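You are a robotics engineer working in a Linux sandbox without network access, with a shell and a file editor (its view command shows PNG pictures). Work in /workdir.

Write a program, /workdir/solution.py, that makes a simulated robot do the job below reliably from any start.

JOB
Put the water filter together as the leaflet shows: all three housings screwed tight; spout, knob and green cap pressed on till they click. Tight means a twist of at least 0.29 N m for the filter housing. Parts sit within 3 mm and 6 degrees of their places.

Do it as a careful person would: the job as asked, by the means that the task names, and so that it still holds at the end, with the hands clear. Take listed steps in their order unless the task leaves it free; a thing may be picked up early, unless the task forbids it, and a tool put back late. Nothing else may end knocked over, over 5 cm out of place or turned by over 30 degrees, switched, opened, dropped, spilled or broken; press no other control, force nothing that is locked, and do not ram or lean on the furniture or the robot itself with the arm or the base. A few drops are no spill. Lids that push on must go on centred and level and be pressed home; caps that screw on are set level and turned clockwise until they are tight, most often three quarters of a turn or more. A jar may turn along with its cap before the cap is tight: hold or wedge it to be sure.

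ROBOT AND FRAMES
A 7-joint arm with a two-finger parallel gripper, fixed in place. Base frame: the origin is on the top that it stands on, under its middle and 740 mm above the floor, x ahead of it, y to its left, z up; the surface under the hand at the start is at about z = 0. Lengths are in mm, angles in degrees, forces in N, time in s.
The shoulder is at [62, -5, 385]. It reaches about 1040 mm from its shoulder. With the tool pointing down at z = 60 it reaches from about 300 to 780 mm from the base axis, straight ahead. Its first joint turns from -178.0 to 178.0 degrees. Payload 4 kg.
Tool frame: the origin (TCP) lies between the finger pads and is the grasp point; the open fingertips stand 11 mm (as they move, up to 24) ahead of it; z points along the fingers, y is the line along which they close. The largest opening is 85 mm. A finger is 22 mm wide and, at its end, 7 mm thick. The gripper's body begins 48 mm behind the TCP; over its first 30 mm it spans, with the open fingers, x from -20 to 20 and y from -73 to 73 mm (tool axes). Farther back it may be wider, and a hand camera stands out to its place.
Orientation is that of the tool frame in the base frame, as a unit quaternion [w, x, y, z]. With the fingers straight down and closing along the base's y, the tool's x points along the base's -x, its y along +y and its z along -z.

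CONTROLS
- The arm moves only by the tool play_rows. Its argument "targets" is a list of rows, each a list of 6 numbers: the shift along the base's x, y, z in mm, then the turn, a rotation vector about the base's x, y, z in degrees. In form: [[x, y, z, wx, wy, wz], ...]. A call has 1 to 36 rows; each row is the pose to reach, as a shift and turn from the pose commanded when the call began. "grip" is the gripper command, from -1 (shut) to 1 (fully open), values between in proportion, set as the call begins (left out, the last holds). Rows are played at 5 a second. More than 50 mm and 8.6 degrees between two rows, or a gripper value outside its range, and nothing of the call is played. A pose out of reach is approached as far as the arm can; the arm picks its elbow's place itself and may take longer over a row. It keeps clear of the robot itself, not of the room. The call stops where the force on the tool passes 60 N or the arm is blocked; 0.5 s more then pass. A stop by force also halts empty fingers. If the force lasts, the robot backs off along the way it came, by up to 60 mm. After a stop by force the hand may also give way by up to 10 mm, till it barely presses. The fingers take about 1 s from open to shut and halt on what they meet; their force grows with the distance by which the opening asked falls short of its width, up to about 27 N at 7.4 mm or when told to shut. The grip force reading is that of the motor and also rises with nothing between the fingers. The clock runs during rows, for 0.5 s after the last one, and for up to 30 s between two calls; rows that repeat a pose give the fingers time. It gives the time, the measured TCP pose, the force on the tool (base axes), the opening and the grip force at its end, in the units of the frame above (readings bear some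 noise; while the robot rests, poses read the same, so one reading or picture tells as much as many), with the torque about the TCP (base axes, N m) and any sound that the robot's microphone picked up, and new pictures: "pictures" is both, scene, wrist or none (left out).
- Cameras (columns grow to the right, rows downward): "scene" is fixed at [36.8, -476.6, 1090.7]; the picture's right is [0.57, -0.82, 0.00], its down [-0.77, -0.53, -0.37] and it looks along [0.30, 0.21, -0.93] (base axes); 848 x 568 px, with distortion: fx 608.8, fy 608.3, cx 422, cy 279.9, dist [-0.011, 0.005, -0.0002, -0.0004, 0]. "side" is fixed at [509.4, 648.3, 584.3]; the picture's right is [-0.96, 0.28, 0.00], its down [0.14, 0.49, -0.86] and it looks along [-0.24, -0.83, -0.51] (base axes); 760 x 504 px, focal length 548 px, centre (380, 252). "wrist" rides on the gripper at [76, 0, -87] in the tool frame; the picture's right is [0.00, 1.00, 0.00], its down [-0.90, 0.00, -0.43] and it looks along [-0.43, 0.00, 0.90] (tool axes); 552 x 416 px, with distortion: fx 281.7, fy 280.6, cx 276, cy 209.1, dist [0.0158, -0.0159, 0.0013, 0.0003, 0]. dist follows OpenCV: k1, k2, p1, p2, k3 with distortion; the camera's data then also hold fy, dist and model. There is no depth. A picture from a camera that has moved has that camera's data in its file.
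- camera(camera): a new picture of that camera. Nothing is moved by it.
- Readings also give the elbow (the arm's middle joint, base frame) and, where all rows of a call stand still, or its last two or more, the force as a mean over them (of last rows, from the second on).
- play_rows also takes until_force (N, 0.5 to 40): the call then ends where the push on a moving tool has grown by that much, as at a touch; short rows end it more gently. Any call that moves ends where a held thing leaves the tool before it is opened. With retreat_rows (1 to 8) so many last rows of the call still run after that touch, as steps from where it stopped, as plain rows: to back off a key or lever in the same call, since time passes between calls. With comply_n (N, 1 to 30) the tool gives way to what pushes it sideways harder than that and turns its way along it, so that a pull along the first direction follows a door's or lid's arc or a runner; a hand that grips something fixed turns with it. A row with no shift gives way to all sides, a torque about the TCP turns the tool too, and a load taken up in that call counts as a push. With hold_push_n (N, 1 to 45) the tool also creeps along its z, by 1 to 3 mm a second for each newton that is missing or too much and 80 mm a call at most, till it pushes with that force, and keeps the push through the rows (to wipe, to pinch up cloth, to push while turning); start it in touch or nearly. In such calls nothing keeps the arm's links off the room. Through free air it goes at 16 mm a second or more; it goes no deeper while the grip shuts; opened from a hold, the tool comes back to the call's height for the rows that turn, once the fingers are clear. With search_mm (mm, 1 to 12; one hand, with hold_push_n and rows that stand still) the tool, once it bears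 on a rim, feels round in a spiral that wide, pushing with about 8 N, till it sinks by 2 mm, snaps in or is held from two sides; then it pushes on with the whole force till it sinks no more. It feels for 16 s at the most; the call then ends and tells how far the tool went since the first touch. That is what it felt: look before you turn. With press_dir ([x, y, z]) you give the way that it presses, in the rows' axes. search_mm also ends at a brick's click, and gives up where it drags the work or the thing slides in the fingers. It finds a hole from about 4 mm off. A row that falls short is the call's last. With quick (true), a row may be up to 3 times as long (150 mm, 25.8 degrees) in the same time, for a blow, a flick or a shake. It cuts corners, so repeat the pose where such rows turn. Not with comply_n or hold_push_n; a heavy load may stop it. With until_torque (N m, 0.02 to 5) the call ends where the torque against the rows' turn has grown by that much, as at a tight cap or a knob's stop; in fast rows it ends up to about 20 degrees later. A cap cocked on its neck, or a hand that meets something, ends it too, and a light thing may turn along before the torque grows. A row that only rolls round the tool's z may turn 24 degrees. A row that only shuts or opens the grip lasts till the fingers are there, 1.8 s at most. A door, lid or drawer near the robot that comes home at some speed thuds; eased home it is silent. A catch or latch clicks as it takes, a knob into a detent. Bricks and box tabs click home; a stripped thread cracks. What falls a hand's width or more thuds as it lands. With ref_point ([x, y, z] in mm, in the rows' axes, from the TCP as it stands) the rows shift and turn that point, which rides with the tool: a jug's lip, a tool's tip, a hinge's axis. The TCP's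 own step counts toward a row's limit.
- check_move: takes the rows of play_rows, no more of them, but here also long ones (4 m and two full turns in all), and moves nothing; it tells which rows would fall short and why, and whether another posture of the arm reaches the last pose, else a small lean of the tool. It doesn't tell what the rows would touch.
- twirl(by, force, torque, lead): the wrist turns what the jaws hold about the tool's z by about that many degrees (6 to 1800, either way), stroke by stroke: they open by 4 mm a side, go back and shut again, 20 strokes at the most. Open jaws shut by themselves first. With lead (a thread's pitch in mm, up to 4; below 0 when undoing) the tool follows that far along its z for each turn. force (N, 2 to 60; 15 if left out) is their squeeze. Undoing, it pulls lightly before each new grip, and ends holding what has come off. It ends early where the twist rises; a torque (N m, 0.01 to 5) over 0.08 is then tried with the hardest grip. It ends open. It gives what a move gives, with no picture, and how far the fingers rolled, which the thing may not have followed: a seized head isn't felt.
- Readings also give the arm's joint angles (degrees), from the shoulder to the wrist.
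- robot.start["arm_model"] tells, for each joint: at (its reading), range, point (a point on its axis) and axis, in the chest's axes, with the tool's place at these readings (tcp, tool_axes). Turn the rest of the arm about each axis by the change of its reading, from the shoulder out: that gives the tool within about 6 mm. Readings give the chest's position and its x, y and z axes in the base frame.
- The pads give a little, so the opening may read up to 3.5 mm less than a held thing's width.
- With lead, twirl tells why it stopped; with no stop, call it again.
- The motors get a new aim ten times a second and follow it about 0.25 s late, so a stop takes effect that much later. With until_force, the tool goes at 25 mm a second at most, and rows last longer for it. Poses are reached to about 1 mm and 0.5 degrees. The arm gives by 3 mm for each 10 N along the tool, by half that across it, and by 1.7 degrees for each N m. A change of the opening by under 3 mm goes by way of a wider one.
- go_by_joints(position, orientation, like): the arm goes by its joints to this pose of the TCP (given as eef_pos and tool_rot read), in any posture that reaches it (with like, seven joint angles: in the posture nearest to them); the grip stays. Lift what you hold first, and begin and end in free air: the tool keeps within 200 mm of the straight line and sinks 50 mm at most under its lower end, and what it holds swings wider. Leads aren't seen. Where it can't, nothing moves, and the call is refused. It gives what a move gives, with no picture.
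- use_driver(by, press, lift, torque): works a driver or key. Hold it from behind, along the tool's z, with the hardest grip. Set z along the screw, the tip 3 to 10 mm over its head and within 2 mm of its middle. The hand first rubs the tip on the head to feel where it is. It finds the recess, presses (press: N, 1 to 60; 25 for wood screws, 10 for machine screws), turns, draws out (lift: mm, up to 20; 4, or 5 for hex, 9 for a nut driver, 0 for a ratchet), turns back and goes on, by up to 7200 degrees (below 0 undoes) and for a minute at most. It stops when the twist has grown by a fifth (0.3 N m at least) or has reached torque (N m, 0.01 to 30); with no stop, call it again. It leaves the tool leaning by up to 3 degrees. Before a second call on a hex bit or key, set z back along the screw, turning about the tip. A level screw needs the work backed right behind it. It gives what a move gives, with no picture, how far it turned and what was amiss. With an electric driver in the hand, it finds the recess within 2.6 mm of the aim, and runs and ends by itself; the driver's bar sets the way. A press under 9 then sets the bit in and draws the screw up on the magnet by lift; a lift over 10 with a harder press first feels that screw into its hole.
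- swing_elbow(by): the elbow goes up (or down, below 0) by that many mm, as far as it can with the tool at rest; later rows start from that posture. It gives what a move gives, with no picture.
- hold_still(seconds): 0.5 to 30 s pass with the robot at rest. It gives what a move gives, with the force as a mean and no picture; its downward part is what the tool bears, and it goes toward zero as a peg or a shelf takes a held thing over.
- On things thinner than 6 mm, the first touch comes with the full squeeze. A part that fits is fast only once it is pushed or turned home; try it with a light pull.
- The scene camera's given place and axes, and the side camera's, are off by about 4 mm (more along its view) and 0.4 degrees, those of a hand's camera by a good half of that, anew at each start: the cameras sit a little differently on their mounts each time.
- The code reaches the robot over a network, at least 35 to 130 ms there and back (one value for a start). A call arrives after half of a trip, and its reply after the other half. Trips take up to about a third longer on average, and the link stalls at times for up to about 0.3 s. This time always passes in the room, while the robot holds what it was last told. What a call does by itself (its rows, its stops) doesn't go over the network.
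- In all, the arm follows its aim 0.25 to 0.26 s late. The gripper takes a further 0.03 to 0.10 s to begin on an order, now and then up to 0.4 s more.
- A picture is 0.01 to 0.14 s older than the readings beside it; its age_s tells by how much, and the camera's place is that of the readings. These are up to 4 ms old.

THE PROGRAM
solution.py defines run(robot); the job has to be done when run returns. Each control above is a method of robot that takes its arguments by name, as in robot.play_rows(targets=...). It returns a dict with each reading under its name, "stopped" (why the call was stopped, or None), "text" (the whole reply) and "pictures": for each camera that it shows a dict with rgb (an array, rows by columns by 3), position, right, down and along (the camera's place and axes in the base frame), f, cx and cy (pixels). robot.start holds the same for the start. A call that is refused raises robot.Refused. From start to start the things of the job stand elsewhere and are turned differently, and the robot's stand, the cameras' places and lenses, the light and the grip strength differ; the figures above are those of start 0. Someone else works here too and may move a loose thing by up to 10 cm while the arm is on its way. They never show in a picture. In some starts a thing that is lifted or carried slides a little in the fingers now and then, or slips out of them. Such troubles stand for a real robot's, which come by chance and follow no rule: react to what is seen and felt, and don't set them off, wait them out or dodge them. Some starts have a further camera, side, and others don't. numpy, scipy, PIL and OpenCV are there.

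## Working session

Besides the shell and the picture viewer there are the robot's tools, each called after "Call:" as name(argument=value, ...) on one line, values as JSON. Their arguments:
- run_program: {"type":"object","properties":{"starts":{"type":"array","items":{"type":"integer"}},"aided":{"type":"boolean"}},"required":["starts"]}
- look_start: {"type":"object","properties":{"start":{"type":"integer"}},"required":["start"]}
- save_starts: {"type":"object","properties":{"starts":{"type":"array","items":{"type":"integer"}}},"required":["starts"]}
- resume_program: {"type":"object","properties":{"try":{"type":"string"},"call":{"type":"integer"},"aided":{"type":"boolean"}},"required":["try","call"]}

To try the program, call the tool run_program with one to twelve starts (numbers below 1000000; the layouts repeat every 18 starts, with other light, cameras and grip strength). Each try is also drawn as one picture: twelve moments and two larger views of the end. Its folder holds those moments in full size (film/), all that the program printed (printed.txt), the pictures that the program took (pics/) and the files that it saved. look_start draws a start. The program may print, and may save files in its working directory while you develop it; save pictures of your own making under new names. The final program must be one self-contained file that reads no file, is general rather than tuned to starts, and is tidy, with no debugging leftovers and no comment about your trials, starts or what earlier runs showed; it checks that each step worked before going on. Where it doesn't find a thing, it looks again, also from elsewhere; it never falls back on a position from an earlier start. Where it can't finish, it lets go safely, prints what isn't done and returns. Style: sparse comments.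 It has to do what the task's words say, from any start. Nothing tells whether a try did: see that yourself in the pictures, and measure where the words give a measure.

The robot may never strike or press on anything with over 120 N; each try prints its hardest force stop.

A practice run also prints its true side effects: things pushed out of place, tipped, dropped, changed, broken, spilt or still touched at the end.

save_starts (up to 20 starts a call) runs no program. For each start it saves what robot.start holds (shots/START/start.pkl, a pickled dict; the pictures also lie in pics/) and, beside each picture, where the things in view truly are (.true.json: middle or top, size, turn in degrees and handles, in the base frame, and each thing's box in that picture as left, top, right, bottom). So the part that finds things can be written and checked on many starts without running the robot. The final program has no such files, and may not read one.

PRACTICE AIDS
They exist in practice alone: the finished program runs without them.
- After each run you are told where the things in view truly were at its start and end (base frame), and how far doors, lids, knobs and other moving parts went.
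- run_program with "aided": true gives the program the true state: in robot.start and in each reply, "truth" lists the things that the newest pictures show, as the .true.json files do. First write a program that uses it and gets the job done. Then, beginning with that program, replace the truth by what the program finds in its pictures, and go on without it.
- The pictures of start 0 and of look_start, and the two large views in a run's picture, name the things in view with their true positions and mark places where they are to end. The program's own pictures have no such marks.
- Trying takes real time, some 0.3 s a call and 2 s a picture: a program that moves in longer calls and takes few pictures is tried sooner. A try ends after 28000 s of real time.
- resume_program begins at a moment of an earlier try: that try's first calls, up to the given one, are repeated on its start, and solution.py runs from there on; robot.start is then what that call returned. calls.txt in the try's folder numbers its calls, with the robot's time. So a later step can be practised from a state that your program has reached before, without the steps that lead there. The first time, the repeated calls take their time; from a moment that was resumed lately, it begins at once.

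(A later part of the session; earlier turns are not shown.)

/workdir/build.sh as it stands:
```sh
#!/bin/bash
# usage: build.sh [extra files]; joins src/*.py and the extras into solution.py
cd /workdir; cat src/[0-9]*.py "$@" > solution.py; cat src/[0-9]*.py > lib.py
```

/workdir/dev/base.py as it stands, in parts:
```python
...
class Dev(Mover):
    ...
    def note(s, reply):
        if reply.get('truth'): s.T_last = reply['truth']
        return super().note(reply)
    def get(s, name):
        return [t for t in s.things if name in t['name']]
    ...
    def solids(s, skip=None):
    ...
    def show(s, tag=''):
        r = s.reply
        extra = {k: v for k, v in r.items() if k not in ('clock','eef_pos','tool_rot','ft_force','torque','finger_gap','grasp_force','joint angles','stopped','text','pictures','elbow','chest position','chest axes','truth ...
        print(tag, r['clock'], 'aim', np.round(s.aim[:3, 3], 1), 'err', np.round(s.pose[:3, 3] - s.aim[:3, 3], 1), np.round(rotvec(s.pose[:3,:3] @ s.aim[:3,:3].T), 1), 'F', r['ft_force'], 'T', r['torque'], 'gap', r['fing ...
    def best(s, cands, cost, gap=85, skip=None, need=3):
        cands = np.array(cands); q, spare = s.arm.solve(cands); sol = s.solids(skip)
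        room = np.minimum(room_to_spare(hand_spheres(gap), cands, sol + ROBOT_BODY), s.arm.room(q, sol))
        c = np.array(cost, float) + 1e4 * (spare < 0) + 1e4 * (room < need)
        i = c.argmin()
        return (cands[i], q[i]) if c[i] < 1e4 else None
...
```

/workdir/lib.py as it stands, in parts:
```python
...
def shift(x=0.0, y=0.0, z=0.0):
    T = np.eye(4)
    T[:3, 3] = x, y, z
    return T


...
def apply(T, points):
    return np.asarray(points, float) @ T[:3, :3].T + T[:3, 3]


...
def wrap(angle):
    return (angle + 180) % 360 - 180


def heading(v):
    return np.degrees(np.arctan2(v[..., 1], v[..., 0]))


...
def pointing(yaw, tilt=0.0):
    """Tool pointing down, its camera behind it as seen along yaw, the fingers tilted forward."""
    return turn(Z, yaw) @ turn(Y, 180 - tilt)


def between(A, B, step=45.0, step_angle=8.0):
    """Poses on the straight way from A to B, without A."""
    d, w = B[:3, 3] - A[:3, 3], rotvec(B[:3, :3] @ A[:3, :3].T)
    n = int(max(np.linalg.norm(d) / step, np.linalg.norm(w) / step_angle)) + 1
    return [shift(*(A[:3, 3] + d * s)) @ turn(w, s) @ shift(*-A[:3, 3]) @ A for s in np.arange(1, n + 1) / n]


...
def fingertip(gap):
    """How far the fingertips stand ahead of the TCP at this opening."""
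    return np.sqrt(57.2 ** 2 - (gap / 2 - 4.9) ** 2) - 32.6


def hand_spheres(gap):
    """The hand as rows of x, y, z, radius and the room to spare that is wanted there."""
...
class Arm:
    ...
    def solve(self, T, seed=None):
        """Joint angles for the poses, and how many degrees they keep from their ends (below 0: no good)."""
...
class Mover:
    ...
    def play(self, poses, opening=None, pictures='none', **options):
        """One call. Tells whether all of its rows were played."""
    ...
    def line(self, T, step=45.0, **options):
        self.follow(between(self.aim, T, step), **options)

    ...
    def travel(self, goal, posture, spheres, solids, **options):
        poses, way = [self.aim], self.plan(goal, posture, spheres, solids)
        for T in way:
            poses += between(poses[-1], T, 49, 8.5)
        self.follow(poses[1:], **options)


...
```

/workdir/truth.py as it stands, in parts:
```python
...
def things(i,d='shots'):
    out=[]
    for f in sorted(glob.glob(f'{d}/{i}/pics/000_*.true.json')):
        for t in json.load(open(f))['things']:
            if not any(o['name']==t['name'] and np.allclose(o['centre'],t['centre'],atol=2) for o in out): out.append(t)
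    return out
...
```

```bash
cd /workdir; cut -c1-330 runs/008_start5/printed.txt | sed -E 's/T \[[^]]*\]//; s/F \[[^]]*\]//; s/\{.mean force.*//'
```

```text
gbj 3.2 aim [380.   0. 300.] err [-0.4  0.3 -0.1] [-0.1 -0.2  0.2]   gap 85.1 0.1 [  2.   9.   2. 118.  -0.  52. -90.]  
   wanted [ -0.  10.   0. 118.  -0.  53. -90.] took 3.2 1 | grasp_force: 0.1 | joint angles: [1.7, 9.3, 2.0, 118.0, -0.2, 52.5, -89.5] | elbow: [130.3, -5.4, 802.7] | chest position: [0.1, 0.0, 384.6] | chest axes: [[1.0, 0.0, 0.0], [0.0, 1.0, 0.0], [0.0, 0.0, 1.0]]
still 4.2 aim [380.   0. 300.] err [-0.1  0.  -0.2] [-0.1 -0.2  0. ]   gap 85.1 0.0 [  2.   9.   2. 118.  -0.  52. -90.]  
gbj 14.0 aim [380.   0. 300.] err [-0.1  0.3 -0.2] [ 0.  -0.2 -0. ]   gap 85.1 0.1 [ -2.  10.  -2. 118.   0.  53.  90.]  
   wanted [ -0.  10.   0. 118.  -0.  53.  90.] took 9.8  | grasp_force: 0.1 | joint angles: [-1.8, 9.5, -1.8, 117.8, 0.4, 52.6, 89.7] | elbow: [129.2, -10.1, 800.3] | chest position: [0.1, 0.0, 384.6] | chest axes: [[1.0, 0.0, 0.0], [0.0, 1.0, 0.0], [0.0, 0.0, 1.0]]
still 14.9 aim [380.   0. 300.] err [-0.1  0.4 -0.2] [ 0.  -0.2 -0.2]   gap 85.1 0.1 [ -2.  10.  -2. 118.   0.  53.  90.]  
gbj 23.5 aim [300. 300. 300.] err [0.1 0.1 0.1] [-0.1  0.   0.1]   gap 85.1 0.1 [ 52.  17.   1. 107.  -0.  56. -66.]  
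   wanted [ 51.  17.   0. 107.  -0.  56. -66.] took 8.6 grasp_force: 0.1 | joint angles: [52.0, 17.2, 1.1, 107.0, -0.3, 55.8, -65.8] | elbow: [139.8, 91.8, 787.9] | chest position: [0.1, 0.0, 384.6] | chest axes: [[1.0, 0.0, 0.0], [0.0, 1.0, 0.0], [0.0, 0.0, 1.0]]
still 24.5 aim [300. 300. 300.] err [0.1 0.  0.1] [-0.1  0.   0.1]   gap 85.1 0.1 [ 52.  17.   1. 107.  -0.  56. -66.]  
gbj 28.3 aim [ 330. -100.  220.] err [-0.1  0.   0.2] [ 0.2 -0.   0.1]   gap 85.1 0.0 [-19.  15.   1. 130.  -1.  34. -68.]  
   wanted [-21.  15.   0. 131.  -0.  34. -69.] took 3.8000000000000007 asp_force: 0.0 | joint angles: [-19.4, 15.4, 1.4, 130.5, -0.8, 34.1, -68.5] | elbow: [162.8, -40.9, 787.8] | chest position: [0.1, 0.0, 384.6] | chest axes: [[1.0, 0.0, 0.0], [0.0, 1.0, 0.0], [0.0, 0.0, 1.0]]
still 29.3 aim [ 330. -100.  220.] err [0.2 0.2 0.2] [-0.   0.2  0.1]   gap 85.1 0.1 [-19.  16.   1. 130.  -1.  34. -68.]  
[1. 0. 0.] 0.5 [0.2 0.1 0.2] [-19.4  15.5   1.4 130.5  -0.7  34.1 -68.5]
[1. 0. 0.] 1 [1.1 0.8 0.2] [-19.2  15.5   1.4 130.4  -0.7  34.1 -68.7]
[1. 0. 0.] 1.5 [1.  0.8 0.1] [-19.2  15.5   1.4 130.4  -0.7  34.1 -68.7]
[1. 0. 0.] 2 [2.6 0.5 0.3] [-19.2  15.7   1.4 130.2  -0.7  34.2 -68.7]
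[1. 0. 0.] 3 [2.5 0.5 0.3] [-19.2  15.7   1.4 130.2  -0.7  34.2 -68.7]
[1. 0. 0.] 2.5 [2.5 0.5 0.3] [-19.2  15.7   1.4 130.2  -0.7  34.2 -68.7]
[1. 0. 0.] 2 [2.5 0.5 0.3] [-19.2  15.7   1.4 130.2  -0.7  34.2 -68.7]
[1. 0. 0.] 1.5 [1.7 0.2 0.2] [-19.3  15.6   1.5 130.3  -0.8  34.2 -68.5]
[1. 0. 0.] 1 [ 0.6 -0.5  0. ] [-19.4  15.6   1.5 130.4  -0.7  34.2 -68.4]
[1. 0. 0.] 0.5 [ 0.8 -0.6  0.2] [-19.4  15.5   1.5 130.4  -0.8  34.1 -68.4]
[1. 0. 0.] 0 [0.  0.3 0. ] [-19.3  15.5   1.5 130.5  -0.7  34.1 -68.5]
[1. 0. 0.] -1 [-0.7 -0.2  0.2] [-19.5  15.4   1.5 130.6  -0.8  34.  -68.3]
[0. 1. 0.] 0.5 [0.4 0.3 0.1] [-19.3  15.5   1.5 130.5  -0.7  34.1 -68.5]
[0. 1. 0.] 1 [-0.3  1.1  0.1] [-19.2  15.4   1.5 130.7  -0.7  34.  -68.6]
[0. 1. 0.] 1.5 [-0.2  1.1  0.2] [-19.2  15.4   1.5 130.6  -0.7  34.  -68.7]
[0. 1. 0.] 2 [0.6 1.5 0. ] [-19.1  15.5   1.5 130.5  -0.7  34.1 -68.8]
[0. 1. 0.] 3 [0.3 3.8 0. ] [-18.7  15.4   1.4 130.7  -0.7  34.  -69.2]
[0. 1. 0.] 2.5 [0.6 2.8 0.1] [-18.8  15.4   1.4 130.6  -0.7  34.  -69.1]
[0. 1. 0.] 2 [ 0.5  1.7 -0.1] [-19.1  15.5   1.5 130.6  -0.8  34.  -68.7]
[0. 1. 0.] 1.5 [ 0.4  1.8 -0.1] [-19.   15.5   1.5 130.6  -0.8  34.  -68.8]
[0. 1. 0.] 1 [ 0.5  1.8 -0.1] [-19.   15.5   1.5 130.6  -0.8  34.  -68.8]
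[0. 1. 0.] 0.5 [-0.1  0.7  0. ] [-19.2  15.4   1.5 130.6  -0.8  34.  -68.5]
[0. 1. 0.] 0 [ 0.1  0.4 -0.2] [-19.3  15.5   1.5 130.6  -0.8  34.  -68.5]
[0. 1. 0.] -1 [-0.1 -1.2 -0.2] [-19.5  15.5   1.6 130.5  -0.8  34.  -68.1]
[0. 0. 1.] 0.5 [ 0.1  0.1 -0.4] [-19.3  15.5   1.6 130.6  -0.8  34.  -68.4]
[0. 0. 1.] 1 [0.3 0.4 0.8] [-19.3  15.4   1.6 130.5  -0.8  34.2 -68.5]
[0. 0. 1.] 1.5 [0.  0.1 1.7] [-19.3  15.2   1.6 130.4  -0.8  34.5 -68.5]
[0. 0. 1.] 2 [0.  0.1 1.6] [-19.3  15.2   1.6 130.4  -0.8  34.4 -68.5]
[0. 0. 1.] 3 [0.  0.3 2.9] [-19.2  15.1   1.6 130.3  -0.8  34.7 -68.5]
[0. 0. 1.] 2.5 [-0.1  0.3  2.8] [-19.2  15.1   1.6 130.3  -0.8  34.7 -68.5]
[0. 0. 1.] 2 [-0.1  0.3  2.8] [-19.3  15.1   1.6 130.3  -0.8  34.7 -68.5]
[0. 0. 1.] 1.5 [0.  0.1 1.7] [-19.2  15.3   1.6 130.4  -0.8  34.4 -68.4]
[0. 0. 1.] 1 [0.1 0.1 0.6] [-19.3  15.4   1.6 130.5  -0.8  34.2 -68.4]
[0. 0. 1.] 0.5 [0.  0.2 0.7] [-19.3  15.4   1.6 130.5  -0.8  34.2 -68.4]
[0. 0. 1.] 0 [0.  0.2 0.7] [-19.3  15.4   1.6 130.5  -0.8  34.2 -68.4]
[0. 0. 1.] -1 [ 0.4  0.1 -1.1] [-19.3  15.6   1.6 130.5  -0.8  33.9 -68.4]
dither 62.3 aim [ 330. -100.  220.] err [0.2 0.6 0.3] [-0.  -0.   0.2]   gap 85.1 0.1 [-19.  15.   2. 131.  -1.  34. -68.]  
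down 63.3 aim [ 330. -100.  210.] err [ 0.1 -0.2  0.8] [-0.  -0.   0.2]   gap 85.1 0.1 [-19.  17.   2. 131.  -1.  32. -68.]  
back 65.2 aim [ 330. -100.  220.] err [ 0.2 -1.4  2.1] [-0.  -0.   0.2]   gap 85.1 0.2 [-19.  15.   2. 130.  -1.  34. -68.]  
dither 68.4 aim [ 330. -100.  220.] err [ 0.2 -0.1 -0.1] [-0.  -0.   0.2]   gap 85.1 0.0 [-19.  16.   2. 131.  -1.  34. -68.]  
down 69.4 aim [ 330. -100.  210.] err [ 0.3 -0.1  0.3] [0.1 0.1 0.2]   gap 85.1 0.1 [-19.  17.   2. 131.  -1.  32. -68.]  
back 71.3 aim [ 330. -100.  220.] err [1.5 0.1 0.4] [-0.  -0.   0.2]   gap 85.1 0.0 [-18.  16.   2. 130.  -1.  34. -68.]  
dither 74.5 aim [ 330. -100.  220.] err [ 0.1  0.1 -0.2] [0.1 0.1 0.2]   gap 85.1 0.0 [-18.  16.   3. 131.  -1.  34. -68.]  
down 75.4 aim [ 330. -100.  210.] err [ 0.3 -0.1  0.1] [0.1 0.1 0.2]   gap 85.1 0.1 [-18.  17.   3. 131.  -2.  32. -68.]  
back 77.4 aim [ 330. -100.  220.] err [ 0.3 -0.4 -0.2] [ 0.2 -0.   0.2]   gap 85.1 0.2 [-18.  16.   3. 131.  -2.  34. -67.]  
```

```bash
cd /workdir; cat > dev/e2.py <<'E'
def quat(T):
    x, y, z, w = Rotation.from_matrix(T[:3, :3]).as_quat(); return [w, x, y, z]
def run(robot):
    m = Dev(robot)
    bt = m.get('base')[0]
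    B = m.T(bt, 0) @ shift(y=-9.5)
    def say(tag):
        m.show(tag)
    def goto(T, q, gap, skip, extra=None, **o):
        sp = hand_spheres(gap)
        if extra is not None and len(extra): sp = np.vstack([sp, extra])
        m.travel(T, q, sp, m.solids(skip), **o)
    def settle(T, **o):
        for k in range(3):
            m.play(between(m.aim, T, 6) + [shift(*np.array([np.cos(a), np.sin(a), 0.5 * np.sin(a * .5)]) * r) @ T for a, r in zip(np.arange(8) * np.pi / 2, np.linspace(1.6, 0.2, 8))] + [T], **o)
            o = {}
            say('settled')
            if np.linalg.norm(m.pose[:2, 3] - T[:2, 3]) < 0.45: break
    def pick(t, width, z_tip, open_by=24, yaw=None, P=None):
        P = np.array(t['centre'], float) if P is None else P; az = heading(P - (60, 0, 0))
        zt = z_tip + fingertip(width)
        yaws = np.arange(-180, 180, 10) if yaw is None else wrap(np.array(yaw) - az)
        c = [shift(P[0], P[1], zt) @ pointing(az + y) for y in yaws]
        T, q = m.best(c, np.abs(np.abs(yaws) - 100), width + open_by, t, need=1)
        up = shift(z=t['foot_top_z'][1] - z_tip + 30) @ T
        goto(up, m.arm.solve(up, q)[0][0], width + open_by, None, opening=width + open_by); say('above ' + t['name'])
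        m.line(T, 20); settle(T)
        m.play([T] * 2, 0); say('shut')
        m.line(shift(z=t['foot_top_z'][1] - z_tip + 40) @ T); say('lifted')
        return zt - t['foot_top_z'][0]
    def carry(t, xy, z_foot, held, width, clear, yaw=None):
        P = apply(B, (*xy, 0)); az = heading(P - (60, 0, 0))
        yaws = np.arange(-180, 180, 10) if yaw is None else wrap(np.array(yaw) - az)
        c = [shift(P[0], P[1], z_foot + held) @ pointing(az + y) for y in yaws]
        m.things.remove(bt)
        T, q = m.best(c, np.abs(np.abs(yaws) - 100), width + 10, t, need=1)
        m.things.append(bt)
        up = shift(z=clear + 20) @ T
        extra = np.array([(0, 0, held - k, width / 2, 3) for k in np.arange(width / 2, t['size'][2] + 1, 12)])
        goto(up, m.arm.solve(up, q)[0][0], width, t, extra); say('over place')
        settle(shift(z=clear) @ T, pictures='wrist')
        t['centre'] = [P[0], P[1], z_foot + t['size'][2] / 2]; t['foot_top_z'] = [z_foot, z_foot + t['size'][2]]
        return T
    def lower(T, force, extra=3, step=1.5):
        a = m.aim
        if not m.play(between(a, shift(z=T[2, 3] - extra - a[2, 3]) @ a, step)[:36], until_force=force):
            m.aim = shift(z=m.pose[2, 3] - a[2, 3]) @ a
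        say(f'lowered {force}')
        print('      height over seat', np.round(m.pose[:3, 3] - T[:3, 3], 1))
        return m.pose[2, 3] - T[2, 3]
    def search(T):
        m.play([m.aim] * 8, hold_push_n=8, search_mm=4); m.aim = m.pose; say(f'search')
        print('      height over seat', np.round(m.pose[:3, 3] - T[:3, 3], 1))
    def leave(width, up=40):
        m.play([m.aim] * 2, width + 12); say('open')
        m.line(shift(z=up) @ m.aim, pictures='wrist'); say('left')
        print('      TRUTH', [(x['name'], x['centre'], x['tilt'], x['yaw'], x['foot_top_z']) for x in m.T_last if np.hypot(*(np.array(x['centre'][:2]) - m.aim[:2, 3])) < 35])
    for name, xy, w in (('vent', (-65, -44), 18), ('knob', (122, -36), 26)):
        t = m.get(name)[0]
        held = pick(t, w, t['foot_top_z'][0] + 4)
        T = carry(t, xy, 40, held, w, 14)
        if lower(T, 3, 1, 1) > 5: search(T)
        lower(T, 17, 7, 0.6)
        leave(w)
    necks = [(-108, 14), (-22, 14), (64, 14)]
    for t, xy in zip(m.get('ring'), necks):
        held = pick(t, 58, 10, 12, yaw=[90, -90])
        T = carry(t, xy, 40, held, 58, 22)
        lower(shift(z=3) @ T, 3, 0)
        leave(58)
    for name, xy in zip(('sediment', 'carbon', 'mineral'), necks):
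        t = m.get(name)[0]
        held = pick(t, 35, t['foot_top_z'][1] - 32)
        T = carry(t, xy, 40, held, 35, 22)
        if lower(T, 3) > 7: search(T)
        lower(T, 10, 6, 0.6)
        leave(35, 50)
    for t, xy in zip(m.get('stopper'), necks):
        held = pick(t, 26, t['foot_top_z'][0] + 8)
        T = carry(t, xy, 125.5, held, 26, 12)
        if lower(T, 3) > 4: search(T)
        lower(T, 8, 6, 0.6)
        lower(T, 14, 8, 0.6)
        leave(26)
    for t, xy in zip(m.get('housing'), necks):
        held = pick(t, 58, t['foot_top_z'][1] - 20, 20)
        T = carry(t, xy, 40, held, 58, 110)
        m.line(shift(z=25) @ T, 15); settle(shift(z=18) @ T)
        lower(T, 4, 0, 1)
        for k in range(3):
            m.note(robot.twirl(by=720, force=25, torque=0.4, lead=3)); say('twirl'); print(m.reply['text'][-500:]); m.aim = m.pose
            print('      height over seat', np.round(m.pose[:3, 3] - T[:3, 3], 1))
            if k == 1 or m.reply['stopped']: break
        leave(62, 50)
    t = m.get('spout')[0]
    P = apply(m.T(t), (-27, 0, 0))
    held = pick(t, 11, t['foot_top_z'][0] + 2 + 92, 24, yaw=[t['yaw'], t['yaw'] + 180], P=P) - 2
    rel = wrap(heading(-m.aim[:3, 0]) - t['yaw'])
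    T = carry(t, (126, 30), 40, held, 11, 24, yaw=[bt['yaw'] + rel])
    if lower(T, 3) > 9: search(T)
    lower(T, 10, 6, 0.6)
    lower(T, 17, 7, 0.6)
    leave(11, 70)
    m.line(shift(z=80) @ m.aim, pictures='both')
E
./build.sh dev/base.py dev/e2.py
```

```text
(no output)
```

Call:
run_program(starts=[5], aided=true)

```text
start 5: the program crashed; ended at 593 s after 183 calls; force stops 1, the hardest at 82 N; side effects: wf housing3 is still touched; picture: runs/009_start5/film.png
truly, at the start (base frame, mm): water filter base middle [360.0, 31.0, 29.0], turned -91.0 degrees; sealing ring middle [219.0, 476.0, 14.0], turned -90.0 degrees; sediment cartridge middle [234.0, 220.0, 46.0], turned 160.0 degrees; cartridge stopper middle [359.0, 400.0, 12.0], turned 12.0 degrees; sealing ring middle [219.0, 395.0, 14.0], turned -90.0 degrees; carbon cartridge middle [318.0, 332.0, 50.0], turned -157.0 degrees; cartridge stopper middle [518.0, 368.0, 8.0], turned 155.0 degrees; sealing ring middle [219.0, 314.0, 14.0], turned -90.0 degrees; mineral cartridge middle [443.0, 227.0, 46.0], turned 142.0 degrees; cartridge stopper middle [151.0, 453.0, 8.0], turned -51.0 degrees; filter housing middle [407.0, -216.0, 64.0], turned -4.0 degrees; filter housing middle [412.0, -336.0, 64.0], turned -75.0 degrees; filter housing middle [575.0, -232.0, 60.0], turned -163.0 degrees; filter spout middle [305.0, -255.0, 74.0], turned -90.0 degrees; flow knob middle [256.0, -474.0, 10.0], turned 119.0 degrees; vent cap middle [97.0, -307.0, 7.0], turned -155.0 degrees
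truly, at the end (base frame, mm): water filter base middle [360.0, 31.0, 29.0], turned -91.0 degrees; sealing ring middle [366.0, 139.0, 42.0], turned -75.0 degrees; sediment cartridge middle [366.0, 139.0, 86.0], turned 133.0 degrees; cartridge stopper middle [366.0, 139.0, 133.0], turned -18.0 degrees; sealing ring middle [365.0, 52.0, 42.0], turned -90.0 degrees; carbon cartridge middle [365.0, 53.0, 86.0], turned 161.0 degrees; cartridge stopper middle [365.0, 53.0, 133.0], turned 125.0 degrees; sealing ring middle [363.0, -34.0, 42.0], turned -106.0 degrees; mineral cartridge middle [363.0, -38.0, 88.0], turned 101.0 degrees; cartridge stopper middle [362.0, -52.0, 141.0], turned -147.0 degrees; filter housing middle [366.0, 139.0, 103.0], turned 43.0 degrees; filter housing middle [364.0, 53.0, 103.0], turned -31.0 degrees; filter housing middle [374.0, -21.0, 207.0], turned 14.0 degrees; filter spout middle [305.0, -255.0, 74.0], turned -90.0 degrees; flow knob middle [312.0, -90.0, 51.0], turned 167.0 degrees; vent cap middle [307.0, 97.0, 47.0], turned -51.0 degrees
6] T [-0.03, -0.01, 0.0] gap 74.2 0.1 [ 27.  19.  22. 128. -12.  35. -42.]  
      TRUTH [('water filter base', [360.0, 31.0, 29.0], 0, -91.0, [0.0, 58.0]), ('sealing ring', [365.0, 52.0, 42.0], 0, -90.0, [40.0, 44.0]), ('carbon cartridge', [365.0, 53.0, 86.0], 0, 161.0, [40.0, 132.0]), ('cartridge stopper', [365.0, 53.0, 133.0], 0, 125.0, [125.0, 142.0]), ('filter housing', [364.0, 53.0, 103.0], 0, -31.0, [44.0, 163.0])]
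above filter housing 572.1 aim [ 575.  -232.   168.3] err [ 0.7  0.1 -0.2] [-0.  0.  0.] F [0.6, -0.5, 0.3] T [-0.01, 0.0, 0.03] gap 78.3 0.0 [ -8.  51.  31.  79. -28.  58. -59.]  
settled 576.1 aim [ 575.  -232.   118.3] err [ 0.1  0.3 -0.1] [-0.  0.  0.] F [0.9, 0.0, 1.1] T [0.01, 0.0, -0.02] gap 78.3 0.0 [ -9.  55.  29.  81. -31.  52. -58.]  
shut 577.6 aim [ 575.  -232.   118.3] err [0.1 0.3 0.1] [-0.  0.  0.] F [-0.3, -0.5, 0.1] T [0.0, 0.0, -0.01] gap 57.8 35.4 [ -9.  55.  29.  81. -31.  52. -58.]  {'mean force': [-0.17, 0.0, 0.06]}
lifted 578.8 aim [ 575.  -232.   178.3] err [ 0.  -0.1  0.1] [-0.  0.  0.] F [-1.4, -0.3, -0.3] T [0.0, 0.03, -0.02] gap 57.8 35.6 [ -8.  50.  31.  79. -28.  59. -60.]  
over place 585.5 aim [363.4 -33.1 288.3] err [ 0.2 -0.3  0.3] [-0.2 -0.1  0.1] F [-0.3, -0.7, -1.2] T [-0.04, 0.0, 0.05] gap 57.8 35.3 [-17.   9. -12. 121.   3.  50.  77.]  
settled 588.7 aim [363.4 -33.1 268.3] err [-0.9  0.2 -0.8] [-0.2 -0.1 -0. ] F [-0.6, 0.0, -1.0] T [0.01, -0.02, 0.01] gap 57.8 34.6 [-17.  12. -12. 123.   4.  45.  76.]  
settled 591.3 aim [363.4 -33.1 268.3] err [-0.4  0.1 -0.6] [-0.  -0.2 -0. ] F [-0.1, 0.3, -0.4] T [0.03, 0.02, 0.01] gap 57.8 35.0 [-17.  12. -12. 123.   4.  45.  76.]  
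Traceback (most recent call last):
  File "solution.py", line 578, in run
    m.line(shift(z=25) @ T, 15); settle(shift(z=18) @ T)
    ~~~~~~^^^^^^^^^^^^^^^^^^^^^
  File "solution.py", line 267, in line
    self.follow(between(self.aim, T, step), **options)
    ~~~~~~~~~~~^^^^^^^^^^^^^^^^^^^^^^^^^^^^^^^^^^^^^^^
  File "solution.py", line 264, in follow
    raise Trouble(f"a move ended early: {self.reply['stopped'] or 'out of reach'}")
<run_path>.Trouble: a move ended early: stopped in row 7: the force on the tool passed its limit at 82 N (the readings are from after the stop); the commanded pose is now the measured one
```

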